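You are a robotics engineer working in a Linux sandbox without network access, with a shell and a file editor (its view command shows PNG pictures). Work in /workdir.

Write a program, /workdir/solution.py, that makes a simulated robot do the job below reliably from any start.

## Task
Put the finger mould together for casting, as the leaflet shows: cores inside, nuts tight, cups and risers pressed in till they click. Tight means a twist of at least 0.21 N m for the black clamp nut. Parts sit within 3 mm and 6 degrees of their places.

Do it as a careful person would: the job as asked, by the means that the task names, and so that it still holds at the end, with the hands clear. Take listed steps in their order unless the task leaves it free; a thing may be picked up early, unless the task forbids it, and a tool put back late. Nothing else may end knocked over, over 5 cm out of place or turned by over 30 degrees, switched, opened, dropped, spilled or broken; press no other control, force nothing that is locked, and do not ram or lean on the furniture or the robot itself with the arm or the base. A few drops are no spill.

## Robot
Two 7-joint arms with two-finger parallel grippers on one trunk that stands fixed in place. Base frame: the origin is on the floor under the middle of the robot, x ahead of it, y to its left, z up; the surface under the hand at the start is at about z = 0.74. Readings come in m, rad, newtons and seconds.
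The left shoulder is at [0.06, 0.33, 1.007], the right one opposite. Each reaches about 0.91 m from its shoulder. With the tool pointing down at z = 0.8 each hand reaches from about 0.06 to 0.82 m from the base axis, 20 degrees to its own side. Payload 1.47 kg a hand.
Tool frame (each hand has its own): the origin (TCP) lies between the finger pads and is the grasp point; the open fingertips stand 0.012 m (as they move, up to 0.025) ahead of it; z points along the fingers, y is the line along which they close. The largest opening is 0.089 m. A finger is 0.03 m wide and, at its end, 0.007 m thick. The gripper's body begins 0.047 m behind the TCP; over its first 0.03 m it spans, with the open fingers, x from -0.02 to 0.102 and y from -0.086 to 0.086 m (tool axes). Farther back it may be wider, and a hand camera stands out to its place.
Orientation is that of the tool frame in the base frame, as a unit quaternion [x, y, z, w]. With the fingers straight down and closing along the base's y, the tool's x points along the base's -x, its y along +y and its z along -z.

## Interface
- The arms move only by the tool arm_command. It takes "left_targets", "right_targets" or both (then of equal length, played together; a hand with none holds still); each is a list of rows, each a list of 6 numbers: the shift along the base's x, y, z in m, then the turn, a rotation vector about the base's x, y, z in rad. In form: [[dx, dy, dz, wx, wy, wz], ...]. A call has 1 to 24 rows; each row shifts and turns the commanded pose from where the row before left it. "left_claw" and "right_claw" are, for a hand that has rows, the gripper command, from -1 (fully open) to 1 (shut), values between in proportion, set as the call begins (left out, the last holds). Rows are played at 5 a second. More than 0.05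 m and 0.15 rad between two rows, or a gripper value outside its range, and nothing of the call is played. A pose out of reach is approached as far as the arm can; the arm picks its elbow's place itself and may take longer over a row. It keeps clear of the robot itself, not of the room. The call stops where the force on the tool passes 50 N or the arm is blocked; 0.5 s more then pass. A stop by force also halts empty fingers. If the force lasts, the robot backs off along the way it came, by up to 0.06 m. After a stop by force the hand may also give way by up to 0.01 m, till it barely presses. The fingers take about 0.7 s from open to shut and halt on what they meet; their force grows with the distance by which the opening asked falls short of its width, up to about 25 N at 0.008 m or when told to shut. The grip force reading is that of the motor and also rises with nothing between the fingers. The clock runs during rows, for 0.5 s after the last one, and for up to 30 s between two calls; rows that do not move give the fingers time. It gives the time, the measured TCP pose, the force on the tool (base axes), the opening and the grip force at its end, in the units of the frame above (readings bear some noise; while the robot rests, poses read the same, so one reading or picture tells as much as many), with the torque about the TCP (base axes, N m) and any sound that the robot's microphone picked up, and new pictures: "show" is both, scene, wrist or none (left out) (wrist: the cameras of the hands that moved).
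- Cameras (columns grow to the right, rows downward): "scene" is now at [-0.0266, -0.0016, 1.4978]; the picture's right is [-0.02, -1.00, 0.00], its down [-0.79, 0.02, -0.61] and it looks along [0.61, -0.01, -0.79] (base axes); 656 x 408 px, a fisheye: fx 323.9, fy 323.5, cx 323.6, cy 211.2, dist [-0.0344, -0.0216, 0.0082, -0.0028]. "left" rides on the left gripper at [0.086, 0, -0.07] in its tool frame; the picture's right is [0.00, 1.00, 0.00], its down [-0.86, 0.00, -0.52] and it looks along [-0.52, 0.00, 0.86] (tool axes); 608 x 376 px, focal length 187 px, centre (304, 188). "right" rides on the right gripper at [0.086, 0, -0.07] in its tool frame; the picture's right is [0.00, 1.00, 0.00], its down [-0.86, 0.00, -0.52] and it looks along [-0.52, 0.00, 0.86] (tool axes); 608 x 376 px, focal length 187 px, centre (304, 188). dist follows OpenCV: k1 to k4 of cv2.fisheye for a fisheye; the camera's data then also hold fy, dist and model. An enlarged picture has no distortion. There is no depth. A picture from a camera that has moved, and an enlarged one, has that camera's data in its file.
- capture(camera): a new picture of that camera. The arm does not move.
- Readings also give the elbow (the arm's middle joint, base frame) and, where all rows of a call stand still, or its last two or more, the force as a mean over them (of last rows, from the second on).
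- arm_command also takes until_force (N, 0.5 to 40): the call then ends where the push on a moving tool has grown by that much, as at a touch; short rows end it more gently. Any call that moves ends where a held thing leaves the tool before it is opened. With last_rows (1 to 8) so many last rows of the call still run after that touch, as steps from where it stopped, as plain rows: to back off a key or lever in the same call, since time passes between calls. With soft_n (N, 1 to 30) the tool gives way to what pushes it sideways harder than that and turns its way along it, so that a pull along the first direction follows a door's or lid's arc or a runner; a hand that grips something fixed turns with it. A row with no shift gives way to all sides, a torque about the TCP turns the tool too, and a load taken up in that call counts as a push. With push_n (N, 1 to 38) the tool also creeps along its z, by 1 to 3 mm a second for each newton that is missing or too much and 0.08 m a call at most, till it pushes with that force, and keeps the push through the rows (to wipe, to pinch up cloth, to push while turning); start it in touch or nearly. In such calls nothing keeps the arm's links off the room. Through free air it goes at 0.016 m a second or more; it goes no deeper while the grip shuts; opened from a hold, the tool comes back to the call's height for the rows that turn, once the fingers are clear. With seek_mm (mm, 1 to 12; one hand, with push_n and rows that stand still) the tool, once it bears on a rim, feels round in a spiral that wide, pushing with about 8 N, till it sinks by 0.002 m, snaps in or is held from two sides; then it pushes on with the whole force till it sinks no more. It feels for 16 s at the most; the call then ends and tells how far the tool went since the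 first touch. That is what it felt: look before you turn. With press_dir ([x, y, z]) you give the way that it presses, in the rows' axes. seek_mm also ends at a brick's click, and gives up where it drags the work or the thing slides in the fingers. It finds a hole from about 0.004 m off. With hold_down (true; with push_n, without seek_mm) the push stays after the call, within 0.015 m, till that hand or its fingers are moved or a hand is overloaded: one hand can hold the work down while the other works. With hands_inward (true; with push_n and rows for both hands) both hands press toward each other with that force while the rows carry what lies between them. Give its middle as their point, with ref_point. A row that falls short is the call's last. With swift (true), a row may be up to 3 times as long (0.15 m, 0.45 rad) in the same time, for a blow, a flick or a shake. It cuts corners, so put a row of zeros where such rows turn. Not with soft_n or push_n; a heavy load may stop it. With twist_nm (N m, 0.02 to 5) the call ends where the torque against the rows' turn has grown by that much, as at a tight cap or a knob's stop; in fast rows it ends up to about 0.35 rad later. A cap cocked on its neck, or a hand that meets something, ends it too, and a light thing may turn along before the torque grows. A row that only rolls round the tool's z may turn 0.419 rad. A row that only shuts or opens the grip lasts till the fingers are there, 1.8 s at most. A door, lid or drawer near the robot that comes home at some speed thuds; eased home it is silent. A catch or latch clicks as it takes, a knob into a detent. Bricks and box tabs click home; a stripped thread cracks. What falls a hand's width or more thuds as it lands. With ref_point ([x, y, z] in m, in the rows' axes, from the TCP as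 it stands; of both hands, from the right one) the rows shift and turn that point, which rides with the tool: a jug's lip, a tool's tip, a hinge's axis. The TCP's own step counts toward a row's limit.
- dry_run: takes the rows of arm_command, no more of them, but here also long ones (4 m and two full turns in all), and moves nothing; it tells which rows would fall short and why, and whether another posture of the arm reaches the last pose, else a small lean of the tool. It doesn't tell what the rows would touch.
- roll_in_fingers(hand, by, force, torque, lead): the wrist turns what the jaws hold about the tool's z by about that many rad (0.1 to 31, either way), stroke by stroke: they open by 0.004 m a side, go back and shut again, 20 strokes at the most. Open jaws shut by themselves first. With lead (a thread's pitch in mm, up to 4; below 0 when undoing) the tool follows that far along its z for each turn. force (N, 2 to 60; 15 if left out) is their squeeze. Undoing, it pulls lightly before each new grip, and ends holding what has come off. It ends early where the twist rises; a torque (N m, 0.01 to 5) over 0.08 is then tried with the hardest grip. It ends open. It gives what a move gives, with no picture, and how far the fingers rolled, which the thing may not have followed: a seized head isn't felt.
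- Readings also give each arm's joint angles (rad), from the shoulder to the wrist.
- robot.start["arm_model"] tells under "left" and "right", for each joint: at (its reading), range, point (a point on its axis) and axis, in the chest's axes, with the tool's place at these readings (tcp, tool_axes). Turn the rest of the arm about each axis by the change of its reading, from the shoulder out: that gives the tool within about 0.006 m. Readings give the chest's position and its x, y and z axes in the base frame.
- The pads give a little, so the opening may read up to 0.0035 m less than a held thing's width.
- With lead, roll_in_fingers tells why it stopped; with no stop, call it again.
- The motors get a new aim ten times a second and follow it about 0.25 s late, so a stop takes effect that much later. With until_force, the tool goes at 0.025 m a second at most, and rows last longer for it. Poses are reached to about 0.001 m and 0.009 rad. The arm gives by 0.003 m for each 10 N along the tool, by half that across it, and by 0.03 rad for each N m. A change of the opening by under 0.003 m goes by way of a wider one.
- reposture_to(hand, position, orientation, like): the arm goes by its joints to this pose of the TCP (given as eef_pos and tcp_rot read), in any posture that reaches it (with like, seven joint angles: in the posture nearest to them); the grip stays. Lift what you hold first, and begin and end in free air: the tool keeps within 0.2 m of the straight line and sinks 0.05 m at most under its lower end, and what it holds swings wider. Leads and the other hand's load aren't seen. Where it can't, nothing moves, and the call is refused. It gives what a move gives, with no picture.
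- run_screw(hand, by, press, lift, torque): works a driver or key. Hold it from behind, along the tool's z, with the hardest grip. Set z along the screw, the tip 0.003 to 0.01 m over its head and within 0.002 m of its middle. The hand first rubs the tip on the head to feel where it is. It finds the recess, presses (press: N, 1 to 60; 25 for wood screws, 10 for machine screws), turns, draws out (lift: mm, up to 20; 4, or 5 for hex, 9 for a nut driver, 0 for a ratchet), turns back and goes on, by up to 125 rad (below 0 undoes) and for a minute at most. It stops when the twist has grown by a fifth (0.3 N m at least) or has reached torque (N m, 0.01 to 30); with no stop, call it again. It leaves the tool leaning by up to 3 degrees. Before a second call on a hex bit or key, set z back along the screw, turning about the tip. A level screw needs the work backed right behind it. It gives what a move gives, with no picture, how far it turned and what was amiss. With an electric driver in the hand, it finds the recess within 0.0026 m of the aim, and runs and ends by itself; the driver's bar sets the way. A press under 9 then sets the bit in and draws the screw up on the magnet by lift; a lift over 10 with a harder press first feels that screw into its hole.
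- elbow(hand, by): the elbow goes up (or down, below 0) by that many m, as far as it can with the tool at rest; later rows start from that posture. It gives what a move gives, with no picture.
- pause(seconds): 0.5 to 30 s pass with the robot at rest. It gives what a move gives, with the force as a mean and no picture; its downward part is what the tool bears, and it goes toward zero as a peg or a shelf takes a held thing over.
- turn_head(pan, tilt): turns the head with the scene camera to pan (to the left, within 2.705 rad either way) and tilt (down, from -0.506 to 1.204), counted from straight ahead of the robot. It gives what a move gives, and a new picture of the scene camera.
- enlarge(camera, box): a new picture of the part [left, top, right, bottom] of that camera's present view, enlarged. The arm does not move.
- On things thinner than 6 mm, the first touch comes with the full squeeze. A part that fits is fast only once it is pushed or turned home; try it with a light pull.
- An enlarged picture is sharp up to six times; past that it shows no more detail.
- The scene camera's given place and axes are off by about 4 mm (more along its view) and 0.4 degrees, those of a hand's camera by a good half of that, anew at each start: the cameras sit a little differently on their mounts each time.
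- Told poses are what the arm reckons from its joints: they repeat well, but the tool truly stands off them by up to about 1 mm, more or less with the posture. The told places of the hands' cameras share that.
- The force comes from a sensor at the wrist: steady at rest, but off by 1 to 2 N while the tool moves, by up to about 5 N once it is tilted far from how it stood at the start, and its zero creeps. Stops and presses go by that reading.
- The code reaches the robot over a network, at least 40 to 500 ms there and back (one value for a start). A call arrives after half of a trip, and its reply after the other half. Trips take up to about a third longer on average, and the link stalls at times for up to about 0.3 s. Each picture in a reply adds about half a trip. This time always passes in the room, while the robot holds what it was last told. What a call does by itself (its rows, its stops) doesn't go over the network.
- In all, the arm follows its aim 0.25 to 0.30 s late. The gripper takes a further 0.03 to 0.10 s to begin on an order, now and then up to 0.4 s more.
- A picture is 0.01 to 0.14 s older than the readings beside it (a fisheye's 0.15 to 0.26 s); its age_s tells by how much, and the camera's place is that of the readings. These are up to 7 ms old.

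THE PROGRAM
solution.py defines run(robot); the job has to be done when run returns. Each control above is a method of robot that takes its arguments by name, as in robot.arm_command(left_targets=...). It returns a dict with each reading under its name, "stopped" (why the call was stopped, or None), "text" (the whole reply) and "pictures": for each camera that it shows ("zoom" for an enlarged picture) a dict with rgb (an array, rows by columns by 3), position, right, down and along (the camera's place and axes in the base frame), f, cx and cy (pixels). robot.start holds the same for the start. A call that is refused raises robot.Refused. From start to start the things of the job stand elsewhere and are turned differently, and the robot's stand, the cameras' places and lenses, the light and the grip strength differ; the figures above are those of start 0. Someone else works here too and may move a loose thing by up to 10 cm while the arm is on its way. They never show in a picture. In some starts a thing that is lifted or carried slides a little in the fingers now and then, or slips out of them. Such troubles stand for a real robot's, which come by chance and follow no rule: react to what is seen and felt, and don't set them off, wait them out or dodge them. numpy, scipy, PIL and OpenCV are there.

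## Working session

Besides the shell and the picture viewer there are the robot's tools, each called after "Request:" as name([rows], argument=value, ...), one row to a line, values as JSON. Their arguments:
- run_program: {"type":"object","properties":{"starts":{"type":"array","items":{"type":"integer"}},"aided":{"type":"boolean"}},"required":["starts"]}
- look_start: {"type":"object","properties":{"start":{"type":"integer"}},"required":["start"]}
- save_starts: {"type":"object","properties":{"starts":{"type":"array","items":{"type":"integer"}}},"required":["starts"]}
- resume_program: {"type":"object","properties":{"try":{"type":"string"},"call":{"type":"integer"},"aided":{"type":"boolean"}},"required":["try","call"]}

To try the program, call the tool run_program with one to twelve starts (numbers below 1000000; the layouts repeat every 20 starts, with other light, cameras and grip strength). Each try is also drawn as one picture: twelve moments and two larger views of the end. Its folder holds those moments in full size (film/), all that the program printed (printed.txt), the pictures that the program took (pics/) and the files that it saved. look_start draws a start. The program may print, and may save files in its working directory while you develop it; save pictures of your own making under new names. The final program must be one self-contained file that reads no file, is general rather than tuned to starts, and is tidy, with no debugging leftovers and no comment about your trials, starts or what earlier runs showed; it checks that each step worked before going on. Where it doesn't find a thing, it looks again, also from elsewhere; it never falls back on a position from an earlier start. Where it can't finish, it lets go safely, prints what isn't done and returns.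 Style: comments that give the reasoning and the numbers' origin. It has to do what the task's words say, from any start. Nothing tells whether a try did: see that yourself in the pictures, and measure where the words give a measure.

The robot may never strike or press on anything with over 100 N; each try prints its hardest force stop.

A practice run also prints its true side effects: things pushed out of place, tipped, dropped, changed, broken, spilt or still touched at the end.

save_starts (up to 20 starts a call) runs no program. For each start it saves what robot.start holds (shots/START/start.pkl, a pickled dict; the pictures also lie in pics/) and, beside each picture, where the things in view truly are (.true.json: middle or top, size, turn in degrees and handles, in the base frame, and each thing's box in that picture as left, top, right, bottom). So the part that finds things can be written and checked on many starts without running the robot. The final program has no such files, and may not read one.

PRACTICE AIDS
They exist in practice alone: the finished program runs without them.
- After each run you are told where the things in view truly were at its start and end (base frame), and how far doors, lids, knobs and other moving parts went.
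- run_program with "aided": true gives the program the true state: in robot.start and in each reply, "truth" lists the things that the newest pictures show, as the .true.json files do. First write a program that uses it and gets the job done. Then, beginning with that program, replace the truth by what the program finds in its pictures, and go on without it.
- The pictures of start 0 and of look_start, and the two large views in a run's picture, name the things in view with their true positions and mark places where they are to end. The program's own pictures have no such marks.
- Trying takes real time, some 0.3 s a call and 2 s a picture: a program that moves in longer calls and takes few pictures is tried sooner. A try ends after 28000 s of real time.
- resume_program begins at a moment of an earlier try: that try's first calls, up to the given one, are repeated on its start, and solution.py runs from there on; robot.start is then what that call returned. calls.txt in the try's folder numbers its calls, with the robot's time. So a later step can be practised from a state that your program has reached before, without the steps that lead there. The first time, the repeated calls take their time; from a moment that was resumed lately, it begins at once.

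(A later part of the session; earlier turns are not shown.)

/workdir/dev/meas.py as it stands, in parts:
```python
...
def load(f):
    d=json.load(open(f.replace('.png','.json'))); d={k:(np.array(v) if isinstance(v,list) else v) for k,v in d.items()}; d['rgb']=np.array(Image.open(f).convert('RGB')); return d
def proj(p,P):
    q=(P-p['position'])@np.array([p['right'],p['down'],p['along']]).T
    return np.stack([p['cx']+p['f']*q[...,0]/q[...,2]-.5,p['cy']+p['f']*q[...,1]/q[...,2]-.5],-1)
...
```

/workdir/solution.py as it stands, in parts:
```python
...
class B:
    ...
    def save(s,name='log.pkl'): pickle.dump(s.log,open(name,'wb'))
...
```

Request:
run_program(starts=[10,11,12,13,14,15,16,17,18,19])

```text
start 10: the program ran to its end; ended at 6 s after 10 calls; force stops 0; side effects: none; picture: runs/006_start10/film.png
truly, at the start (base frame, m): clamp plate middle [0.525, 0.105, 0.773], turned -90.0 degrees; orange mould half middle [0.384, 0.371, 0.748], turned -94.0 degrees; grey mould half middle [0.583, 0.36, 0.748], turned -91.0 degrees; finger core middle [0.337, -0.027, 0.757], turned 3.0 degrees; finger core middle [0.515, -0.158, 0.768], turned -95.0 degrees; finger core middle [0.346, -0.226, 0.756], turned 180.0 degrees; steel dowel middle [0.6, 0.202, 0.758], turned 179.0 degrees; clamp washer middle [0.422, 0.165, 0.744], turned 33.0 degrees; steel dowel middle [0.626, 0.196, 0.758], turned -173.0 degrees; clamp washer middle [0.343, 0.002, 0.744], turned -119.0 degrees; pouring cup middle [0.543, -0.296, 0.758], turned -44.0 degrees; vent riser middle [0.408, 0.125, 0.761], turned -140.0 degrees; pouring cup middle [0.68, -0.195, 0.758], turned -176.0 degrees; vent riser middle [0.446, -0.267, 0.761], turned 101.0 degrees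; pouring cup middle [0.613, -0.233, 0.767], turned 165.0 degrees; vent riser middle [0.668, -0.242, 0.761], turned -20.0 degrees
truly, at the end (base frame, m): clamp plate middle [0.525, 0.105, 0.773], turned -90.0 degrees; orange mould half middle [0.384, 0.371, 0.748], turned -94.0 degrees; grey mould half middle [0.583, 0.36, 0.748], turned -91.0 degrees; finger core middle [0.337, -0.027, 0.757], turned 3.0 degrees; finger core middle [0.515, -0.158, 0.768], turned -95.0 degrees; finger core middle [0.346, -0.226, 0.756], turned 180.0 degrees; steel dowel middle [0.6, 0.202, 0.758], turned 179.0 degrees; clamp washer middle [0.422, 0.165, 0.744], turned 33.0 degrees; steel dowel middle [0.626, 0.196, 0.758], turned -173.0 degrees; clamp washer middle [0.343, 0.002, 0.744], turned -119.0 degrees; pouring cup middle [0.543, -0.296, 0.758], turned -44.0 degrees; vent riser middle [0.408, 0.125, 0.761], turned -140.0 degrees; pouring cup middle [0.68, -0.195, 0.758], turned -176.0 degrees; vent riser middle [0.446, -0.267, 0.761], turned 101.0 degrees; pouring cup middle [0.613, -0.233, 0.767], turned 165.0 degrees; vent riser middle [0.668, -0.242, 0.761], turned -20.0 degrees

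start 11: the program ran to its end; ended at 7 s after 10 calls; force stops 0; side effects: none; picture: runs/006_start11/film.png
truly, at the start (base frame, m): clamp plate middle [0.429, 0.031, 0.773], turned -92.0 degrees; orange mould half middle [0.285, 0.255, 0.748], turned -90.0 degrees; grey mould half middle [0.471, 0.28, 0.748], turned -88.0 degrees; finger core middle [0.257, -0.117, 0.752], turned 140.0 degrees; finger core middle [0.433, -0.116, 0.747], turned -2.0 degrees; finger core middle [0.49, -0.386, 0.758], turned 12.0 degrees; steel dowel middle [0.302, 0.03, 0.758], turned -29.0 degrees; clamp washer middle [0.224, 0.105, 0.744], turned -81.0 degrees; clamp washer middle [0.276, -0.09, 0.744], turned 138.0 degrees; pouring cup middle [0.557, -0.313, 0.758], turned -141.0 degrees; vent riser middle [0.234, -0.286, 0.755], turned 86.0 degrees; pouring cup middle [0.337, -0.33, 0.767], turned 35.0 degrees; vent riser middle [0.551, 0.068, 0.761], turned 125.0 degrees; pouring cup middle [0.532, -0.069, 0.758], turned 147.0 degrees; vent riser middle [0.445, -0.37, 0.761], turned 120.0 degrees; black clamp nut middle [0.319, 0.11, 0.75], turned -14.0 degrees
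truly, at the end (base frame, m): clamp plate middle [0.429, 0.031, 0.773], turned -92.0 degrees; orange mould half middle [0.285, 0.255, 0.748], turned -90.0 degrees; grey mould half middle [0.471, 0.28, 0.748], turned -88.0 degrees; finger core middle [0.257, -0.117, 0.752], turned 140.0 degrees; finger core middle [0.433, -0.116, 0.747], turned -2.0 degrees; finger core middle [0.49, -0.386, 0.758], turned 12.0 degrees; steel dowel middle [0.302, 0.03, 0.758], turned -29.0 degrees; clamp washer middle [0.224, 0.105, 0.744], turned -81.0 degrees; clamp washer middle [0.276, -0.09, 0.744], turned 138.0 degrees; pouring cup middle [0.557, -0.313, 0.758], turned -141.0 degrees; vent riser middle [0.234, -0.286, 0.755], turned 86.0 degrees; pouring cup middle [0.337, -0.33, 0.767], turned 35.0 degrees; vent riser middle [0.551, 0.068, 0.761], turned 125.0 degrees; pouring cup middle [0.532, -0.069, 0.758], turned 147.0 degrees; vent riser middle [0.445, -0.37, 0.761], turned 120.0 degrees; black clamp nut middle [0.319, 0.11, 0.75], turned -14.0 degrees

start 12: the program ran to its end; ended at 7 s after 10 calls; force stops 0; side effects: none; picture: runs/006_start12/film.png
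truly, at the start (base frame, m): clamp plate middle [0.475, 0.105, 0.773], turned -90.0 degrees; orange mould half middle [0.319, 0.359, 0.748], turned -91.0 degrees; grey mould half middle [0.46, 0.371, 0.748], turned -91.0 degrees; finger core middle [0.366, 0.032, 0.748], turned 5.0 degrees; finger core middle [0.359, -0.131, 0.767], turned -90.0 degrees; finger core middle [0.359, -0.186, 0.767], turned -90.0 degrees; steel dowel middle [0.567, 0.115, 0.758], turned 115.0 degrees; clamp washer middle [0.355, 0.129, 0.744], turned 112.0 degrees; steel dowel middle [0.258, 0.003, 0.758], turned -177.0 degrees; clamp washer middle [0.46, -0.268, 0.744], turned 153.0 degrees; pouring cup middle [0.385, -0.078, 0.767], turned -126.0 degrees; vent riser middle [0.329, 0.059, 0.746], turned 95.0 degrees; pouring cup middle [0.323, -0.27, 0.758], turned 36.0 degrees; vent riser middle [0.557, -0.296, 0.761], turned 139.0 degrees; pouring cup middle [0.527, -0.246, 0.758], turned -144.0 degrees; vent riser middle [0.584, -0.052, 0.746], turned -72.0 degrees
truly, at the end (base frame, m): clamp plate middle [0.475, 0.105, 0.773], turned -90.0 degrees; orange mould half middle [0.319, 0.359, 0.748], turned -91.0 degrees; grey mould half middle [0.46, 0.371, 0.748], turned -91.0 degrees; finger core middle [0.366, 0.032, 0.748], turned 5.0 degrees; finger core middle [0.359, -0.131, 0.767], turned -90.0 degrees; finger core middle [0.359, -0.186, 0.767], turned -90.0 degrees; steel dowel middle [0.567, 0.115, 0.758], turned 115.0 degrees; clamp washer middle [0.355, 0.129, 0.744], turned 112.0 degrees; steel dowel middle [0.258, 0.003, 0.758], turned -177.0 degrees; clamp washer middle [0.46, -0.268, 0.744], turned 153.0 degrees; pouring cup middle [0.385, -0.078, 0.767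], turned -126.0 degrees; vent riser middle [0.329, 0.059, 0.746], turned 95.0 degrees; pouring cup middle [0.323, -0.27, 0.758], turned 36.0 degrees; vent riser middle [0.557, -0.296, 0.761], turned 139.0 degrees; pouring cup middle [0.527, -0.246, 0.758], turned -144.0 degrees; vent riser middle [0.584, -0.052, 0.746], turned -72.0 degrees

start 13: the program ran to its end; ended at 6 s after 10 calls; force stops 0; side effects: none; picture: runs/006_start13/film.png
truly, at the start (base frame, m): clamp plate middle [0.519, 0.177, 0.773], turned -93.0 degrees; orange mould half middle [0.338, 0.424, 0.748], turned -91.0 degrees; grey mould half middle [0.519, 0.427, 0.748], turned -88.0 degrees; finger core middle [0.311, -0.026, 0.768], turned 122.0 degrees; finger core middle [0.457, -0.228, 0.767], turned -17.0 degrees; finger core middle [0.337, -0.175, 0.759], turned -161.0 degrees; steel dowel middle [0.515, 0.05, 0.745], turned 38.0 degrees; clamp washer middle [0.388, 0.079, 0.744], turned 15.0 degrees; steel dowel middle [0.419, 0.13, 0.758], turned -156.0 degrees; clamp washer middle [0.374, 0.174, 0.744], turned -25.0 degrees; pouring cup middle [0.591, -0.176, 0.758], turned 57.0 degrees; vent riser middle [0.302, 0.217, 0.761], turned -97.0 degrees; pouring cup middle [0.336, 0.082, 0.758], turned -144.0 degrees; vent riser middle [0.557, -0.241, 0.761], turned 89.0 degrees; pouring cup middle [0.582, -0.031, 0.752], turned -4.0 degrees; vent riser middle [0.441, -0.015, 0.77], turned -100.0 degrees
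truly, at the end (base frame, m): clamp plate middle [0.519, 0.177, 0.773], turned -93.0 degrees; orange mould half middle [0.338, 0.424, 0.748], turned -91.0 degrees; grey mould half middle [0.519, 0.427, 0.748], turned -88.0 degrees; finger core middle [0.311, -0.026, 0.768], turned 122.0 degrees; finger core middle [0.457, -0.228, 0.767], turned -17.0 degrees; finger core middle [0.337, -0.175, 0.759], turned -161.0 degrees; steel dowel middle [0.515, 0.05, 0.745], turned 38.0 degrees; clamp washer middle [0.388, 0.079, 0.744], turned 15.0 degrees; steel dowel middle [0.419, 0.13, 0.758], turned -156.0 degrees; clamp washer middle [0.374, 0.174, 0.744], turned -25.0 degrees; pouring cup middle [0.591, -0.176, 0.758], turned 57.0 degrees; vent riser middle [0.302, 0.217, 0.761], turned -97.0 degrees; pouring cup middle [0.336, 0.082, 0.758], turned -144.0 degrees; vent riser middle [0.557, -0.241, 0.761], turned 89.0 degrees; pouring cup middle [0.582, -0.031, 0.752], turned -4.0 degrees; vent riser middle [0.441, -0.015, 0.77], turned -100.0 degrees

start 14: the program ran to its end; ended at 12 s after 10 calls; force stops 0; side effects: none; picture: runs/006_start14/film.png
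truly, at the start (base frame, m): clamp plate middle [0.525, 0.105, 0.773], turned -90.0 degrees; orange mould half middle [0.364, 0.376, 0.748], turned -91.0 degrees; grey mould half middle [0.557, 0.348, 0.748], turned -101.0 degrees; finger core middle [0.401, -0.106, 0.767], turned -93.0 degrees; finger core middle [0.407, -0.24, 0.756], turned 105.0 degrees; finger core middle [0.544, -0.292, 0.747], turned 164.0 degrees; steel dowel middle [0.433, 0.195, 0.758], turned 2.0 degrees; clamp washer middle [0.366, 0.222, 0.744], turned 0.0 degrees; steel dowel middle [0.31, 0.206, 0.758], turned -9.0 degrees; clamp washer middle [0.43, 0.023, 0.744], turned -42.0 degrees; pouring cup middle [0.684, -0.199, 0.758], turned -117.0 degrees; vent riser middle [0.352, 0.003, 0.761], turned -124.0 degrees; pouring cup middle [0.619, 0.084, 0.758], turned -37.0 degrees; vent riser middle [0.39, -0.016, 0.761], turned 45.0 degrees; pouring cup middle [0.445, -0.049, 0.752], turned -27.0 degrees; vent riser middle [0.624, 0.037, 0.761], turned -59.0 degrees
truly, at the end (base frame, m): clamp plate middle [0.525, 0.105, 0.773], turned -90.0 degrees; orange mould half middle [0.364, 0.376, 0.748], turned -91.0 degrees; grey mould half middle [0.557, 0.348, 0.748], turned -101.0 degrees; finger core middle [0.401, -0.106, 0.767], turned -93.0 degrees; finger core middle [0.407, -0.24, 0.756], turned 105.0 degrees; finger core middle [0.544, -0.292, 0.747], turned 164.0 degrees; steel dowel middle [0.433, 0.195, 0.758], turned 2.0 degrees; clamp washer middle [0.366, 0.222, 0.744], turned 0.0 degrees; steel dowel middle [0.31, 0.206, 0.758], turned -9.0 degrees; clamp washer middle [0.43, 0.023, 0.744], turned -42.0 degrees; pouring cup middle [0.684, -0.199, 0.758], turned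 -117.0 degrees; vent riser middle [0.352, 0.003, 0.761], turned -124.0 degrees; pouring cup middle [0.619, 0.084, 0.758], turned -37.0 degrees; vent riser middle [0.39, -0.016, 0.761], turned 45.0 degrees; pouring cup middle [0.445, -0.049, 0.752], turned -27.0 degrees; black clamp nut middle [0.428, 0.141, 0.75], turned -108.0 degrees

start 15: the program ran to its end; ended at 7 s after 10 calls; force stops 0; side effects: none; picture: runs/006_start15/film.png
truly, at the start (base frame, m): clamp plate middle [0.525, 0.205, 0.773], turned -90.0 degrees; orange mould half middle [0.395, 0.456, 0.748], turned -94.0 degrees; grey mould half middle [0.569, 0.515, 0.748], turned 71.0 degrees; finger core middle [0.64, -0.185, 0.748], turned -4.0 degrees; finger core middle [0.407, -0.243, 0.748], turned -144.0 degrees; finger core middle [0.563, -0.223, 0.758], turned 13.0 degrees; steel dowel middle [0.638, 0.072, 0.758], turned 2.0 degrees; clamp washer middle [0.35, 0.312, 0.744], turned -88.0 degrees; steel dowel middle [0.397, 0.153, 0.758], turned 62.0 degrees; clamp washer middle [0.383, 0.076, 0.744], turned -100.0 degrees; pouring cup middle [0.342, -0.114, 0.767], turned 19.0 degrees; vent riser middle [0.608, 0.253, 0.761], turned -67.0 degrees; pouring cup middle [0.681, -0.042, 0.758], turned 48.0 degrees; vent riser middle [0.332, 0.098, 0.761], turned 149.0 degrees; pouring cup middle [0.634, 0.162, 0.758], turned 10.0 degrees; vent riser middle [0.379, 0.117, 0.761], turned -150.0 degrees
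truly, at the end (base frame, m): clamp plate middle [0.525, 0.205, 0.773], turned -90.0 degrees; orange mould half middle [0.395, 0.456, 0.748], turned -94.0 degrees; grey mould half middle [0.569, 0.515, 0.748], turned 71.0 degrees; finger core middle [0.64, -0.185, 0.748], turned -4.0 degrees; finger core middle [0.407, -0.243, 0.748], turned -144.0 degrees; finger core middle [0.563, -0.223, 0.758], turned 13.0 degrees; steel dowel middle [0.638, 0.072, 0.758], turned 2.0 degrees; clamp washer middle [0.35, 0.312, 0.744], turned -88.0 degrees; steel dowel middle [0.397, 0.153, 0.758], turned 62.0 degrees; clamp washer middle [0.383, 0.076, 0.744], turned -100.0 degrees; pouring cup middle [0.342, -0.114, 0.767], turned 19.0 degrees; vent riser middle [0.608, 0.253, 0.761], turned -67.0 degrees; pouring cup middle [0.681, -0.042, 0.758], turned 48.0 degrees; vent riser middle [0.332, 0.098, 0.761], turned 149.0 degrees; pouring cup middle [0.634, 0.162, 0.758], turned 10.0 degrees; vent riser middle [0.379, 0.117, 0.761], turned -150.0 degrees

start 16: the program ran to its end; ended at 9 s after 10 calls; force stops 0; side effects: none; picture: runs/006_start16/film.png
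truly, at the start (base frame, m): clamp plate middle [0.575, 0.155, 0.773], turned -90.0 degrees; orange mould half middle [0.425, 0.396, 0.748], turned -81.0 degrees; grey mould half middle [0.623, 0.412, 0.748], turned -92.0 degrees; finger core middle [0.493, -0.108, 0.764], turned -141.0 degrees; finger core middle [0.559, -0.252, 0.747], turned -138.0 degrees; finger core middle [0.564, 0.017, 0.748], turned -87.0 degrees; steel dowel middle [0.694, 0.108, 0.758], turned 164.0 degrees; clamp washer middle [0.67, 0.055, 0.744], turned 157.0 degrees; steel dowel middle [0.421, 0.239, 0.758], turned 58.0 degrees; clamp washer middle [0.382, 0.044, 0.744], turned -88.0 degrees; pouring cup middle [0.683, -0.032, 0.758], turned 167.0 degrees; vent riser middle [0.657, 0.206, 0.761], turned 82.0 degrees; pouring cup middle [0.411, -0.145, 0.767], turned -16.0 degrees; vent riser middle [0.454, 0.078, 0.761], turned 136.0 degrees; pouring cup middle [0.386, -0.207, 0.758], turned -159.0 degrees; vent riser middle [0.669, -0.219, 0.761], turned 171.0 degrees
truly, at the end (base frame, m): clamp plate middle [0.575, 0.155, 0.773], turned -90.0 degrees; orange mould half middle [0.425, 0.396, 0.748], turned -81.0 degrees; grey mould half middle [0.623, 0.412, 0.748], turned -92.0 degrees; finger core middle [0.493, -0.108, 0.764], turned -141.0 degrees; finger core middle [0.559, -0.252, 0.747], turned -138.0 degrees; finger core middle [0.564, 0.017, 0.748], turned -87.0 degrees; steel dowel middle [0.694, 0.108, 0.758], turned 164.0 degrees; clamp washer middle [0.67, 0.055, 0.744], turned 157.0 degrees; steel dowel middle [0.421, 0.239, 0.758], turned 58.0 degrees; clamp washer middle [0.382, 0.044, 0.744], turned -88.0 degrees; pouring cup middle [0.683, -0.032, 0.758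], turned 167.0 degrees; vent riser middle [0.657, 0.206, 0.761], turned 82.0 degrees; pouring cup middle [0.411, -0.145, 0.767], turned -16.0 degrees; vent riser middle [0.454, 0.078, 0.761], turned 136.0 degrees; pouring cup middle [0.386, -0.207, 0.758], turned -159.0 degrees; vent riser middle [0.669, -0.219, 0.761], turned 171.0 degrees

start 17: the program ran to its end; ended at 7 s after 10 calls; force stops 0; side effects: none; picture: runs/006_start17/film.png
truly, at the start (base frame, m): clamp plate middle [0.418, 0.102, 0.773], turned -88.0 degrees; orange mould half middle [0.295, 0.353, 0.748], turned -82.0 degrees; grey mould half middle [0.45, 0.371, 0.748], turned -96.0 degrees; finger core middle [0.416, -0.294, 0.748], turned 131.0 degrees; finger core middle [0.319, -0.029, 0.748], turned -90.0 degrees; finger core middle [0.386, -0.153, 0.768], turned -156.0 degrees; steel dowel middle [0.308, 0.183, 0.758], turned 44.0 degrees; clamp washer middle [0.266, 0.211, 0.744], turned -83.0 degrees; steel dowel middle [0.292, 0.095, 0.758], turned 176.0 degrees; clamp washer middle [0.228, 0.023, 0.744], turned -79.0 degrees; pouring cup middle [0.535, -0.216, 0.751], turned -149.0 degrees; vent riser middle [0.398, 0.238, 0.761], turned 50.0 degrees; pouring cup middle [0.3, 0.135, 0.758], turned 139.0 degrees; vent riser middle [0.51, 0.001, 0.761], turned 109.0 degrees; pouring cup middle [0.255, 0.049, 0.758], turned -6.0 degrees; vent riser middle [0.542, -0.159, 0.761], turned 158.0 degrees
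truly, at the end (base frame, m): clamp plate middle [0.418, 0.102, 0.773], turned -88.0 degrees; orange mould half middle [0.295, 0.353, 0.748], turned -82.0 degrees; grey mould half middle [0.45, 0.371, 0.748], turned -96.0 degrees; finger core middle [0.416, -0.294, 0.748], turned 131.0 degrees; finger core middle [0.319, -0.029, 0.748], turned -90.0 degrees; finger core middle [0.386, -0.153, 0.768], turned -156.0 degrees; steel dowel middle [0.308, 0.183, 0.758], turned 44.0 degrees; clamp washer middle [0.266, 0.211, 0.744], turned -83.0 degrees; steel dowel middle [0.292, 0.095, 0.758], turned 176.0 degrees; clamp washer middle [0.228, 0.023, 0.744], turned -79.0 degrees; pouring cup middle [0.535, -0.216, 0.751], turned -149.0 degrees; vent riser middle [0.398, 0.238, 0.761], turned 50.0 degrees; pouring cup middle [0.3, 0.135, 0.758], turned 139.0 degrees; vent riser middle [0.51, 0.001, 0.761], turned 109.0 degrees; pouring cup middle [0.255, 0.049, 0.758], turned -6.0 degrees; vent riser middle [0.542, -0.159, 0.761], turned 158.0 degrees

start 18: the program ran to its end; ended at 6 s after 10 calls; force stops 0; side effects: none; picture: runs/006_start18/film.png
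truly, at the start (base frame, m): clamp plate middle [0.47, 0.071, 0.773], turned -85.0 degrees; orange mould half middle [0.337, 0.317, 0.748], turned -84.0 degrees; grey mould half middle [0.482, 0.325, 0.748], turned -89.0 degrees; finger core middle [0.359, -0.352, 0.748], turned 132.0 degrees; finger core middle [0.394, -0.176, 0.765], turned -120.0 degrees; finger core middle [0.369, -0.245, 0.767], turned -90.0 degrees; steel dowel middle [0.358, 0.092, 0.758], turned 48.0 degrees; clamp washer middle [0.589, 0.256, 0.744], turned 29.0 degrees; steel dowel middle [0.379, 0.062, 0.758], turned -153.0 degrees; clamp washer middle [0.576, 0.029, 0.744], turned -108.0 degrees; pouring cup middle [0.533, -0.066, 0.752], turned -20.0 degrees; vent riser middle [0.496, -0.342, 0.761], turned -142.0 degrees; pouring cup middle [0.305, -0.044, 0.758], turned 139.0 degrees; vent riser middle [0.373, -0.073, 0.761], turned 173.0 degrees; pouring cup middle [0.574, -0.255, 0.758], turned -23.0 degrees; vent riser middle [0.555, -0.325, 0.761], turned 25.0 degrees
truly, at the end (base frame, m): clamp plate middle [0.47, 0.071, 0.773], turned -85.0 degrees; orange mould half middle [0.337, 0.317, 0.748], turned -84.0 degrees; grey mould half middle [0.482, 0.325, 0.748], turned -89.0 degrees; finger core middle [0.359, -0.352, 0.748], turned 132.0 degrees; finger core middle [0.394, -0.176, 0.765], turned -120.0 degrees; finger core middle [0.369, -0.245, 0.767], turned -90.0 degrees; steel dowel middle [0.358, 0.092, 0.758], turned 48.0 degrees; clamp washer middle [0.589, 0.256, 0.744], turned 29.0 degrees; steel dowel middle [0.379, 0.062, 0.758], turned -153.0 degrees; clamp washer middle [0.576, 0.029, 0.744], turned -108.0 degrees; pouring cup middle [0.533, -0.066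, 0.752], turned -20.0 degrees; vent riser middle [0.496, -0.342, 0.761], turned -142.0 degrees; pouring cup middle [0.305, -0.044, 0.758], turned 139.0 degrees; vent riser middle [0.373, -0.073, 0.761], turned 173.0 degrees; pouring cup middle [0.574, -0.255, 0.758], turned -23.0 degrees; vent riser middle [0.555, -0.325, 0.761], turned 25.0 degrees

start 19: the program ran to its end; ended at 9 s after 10 calls; force stops 0; side effects: none; picture: runs/006_start19/film.png
truly, at the start (base frame, m): clamp plate middle [0.475, 0.155, 0.773], turned -90.0 degrees; orange mould half middle [0.306, 0.427, 0.748], turned -90.0 degrees; grey mould half middle [0.505, 0.417, 0.748], turned -87.0 degrees; finger core middle [0.306, 0.279, 0.757], turned -178.0 degrees; finger core middle [0.39, -0.247, 0.752], turned -166.0 degrees; finger core middle [0.312, -0.124, 0.768], turned 93.0 degrees; steel dowel middle [0.4, 0.347, 0.758], turned -165.0 degrees; clamp washer middle [0.324, 0.29, 0.744], turned -126.0 degrees; steel dowel middle [0.577, 0.145, 0.758], turned 112.0 degrees; clamp washer middle [0.353, 0.036, 0.744], turned -78.0 degrees; pouring cup middle [0.587, -0.099, 0.758], turned 64.0 degrees; vent riser middle [0.269, 0.068, 0.761], turned -118.0 degrees; pouring cup middle [0.374, 0.147, 0.758], turned 20.0 degrees; vent riser middle [0.602, -0.147, 0.761], turned 98.0 degrees; pouring cup middle [0.322, -0.206, 0.758], turned -15.0 degrees; vent riser middle [0.578, -0.013, 0.761], turned 155.0 degrees
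truly, at the end (base frame, m): clamp plate middle [0.475, 0.155, 0.773], turned -90.0 degrees; orange mould half middle [0.306, 0.427, 0.748], turned -90.0 degrees; grey mould half middle [0.505, 0.417, 0.748], turned -87.0 degrees; finger core middle [0.306, 0.279, 0.757], turned -178.0 degrees; finger core middle [0.39, -0.247, 0.752], turned -166.0 degrees; finger core middle [0.312, -0.124, 0.768], turned 93.0 degrees; steel dowel middle [0.4, 0.347, 0.758], turned -165.0 degrees; clamp washer middle [0.324, 0.29, 0.744], turned -126.0 degrees; steel dowel middle [0.577, 0.145, 0.758], turned 112.0 degrees; clamp washer middle [0.353, 0.036, 0.744], turned -78.0 degrees; pouring cup middle [0.587, -0.099, 0.758], turned 64.0 degrees; vent riser middle [0.269, 0.068, 0.761], turned -118.0 degrees; pouring cup middle [0.374, 0.147, 0.758], turned 20.0 degrees; vent riser middle [0.602, -0.147, 0.761], turned 98.0 degrees; pouring cup middle [0.322, -0.206, 0.758], turned -15.0 degrees; vent riser middle [0.578, -0.013, 0.761], turned 155.0 degrees
```

```bash
cd /workdir
cat > /tmp/v.py <<'EOF'
import sys,pickle,glob; sys.path.insert(0,'dev')
from meas import *
def mosaic(s,res=1.0):
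    L=pickle.load(open(glob.glob(f'runs/00[56]_start{s}/log.pkl')[0],'rb'))
    xs=np.arange(.85,.15,-.001*res); ys=np.arange(.72,-.55,-.001*res); Y,X=np.meshgrid(ys,xs); P=np.stack([X,Y,0*X+.745],-1)
    out=np.zeros(X.shape+(3,),np.uint8); best=np.full(X.shape,1e9)
    for l in L[1:]:
        p=l['pic']; uv=proj(p,P).astype(np.float32); d=np.abs(uv-328).max(-1); m=(d<326)&(d<best)
        out[m]=cv2.remap(p['rgb'],uv[...,0],uv[...,1],1)[m]; best[m]=d[m]
    return out
if __name__=='__main__':
    Image.fromarray(np.vstack([mosaic(int(s),.95) for s in sys.argv[1:]])).save('pics/a.png')
EOF
cp /tmp/v.py dev/mosaic.py; python3 dev/mosaic.py 11 13
```

```text
(no output)
```

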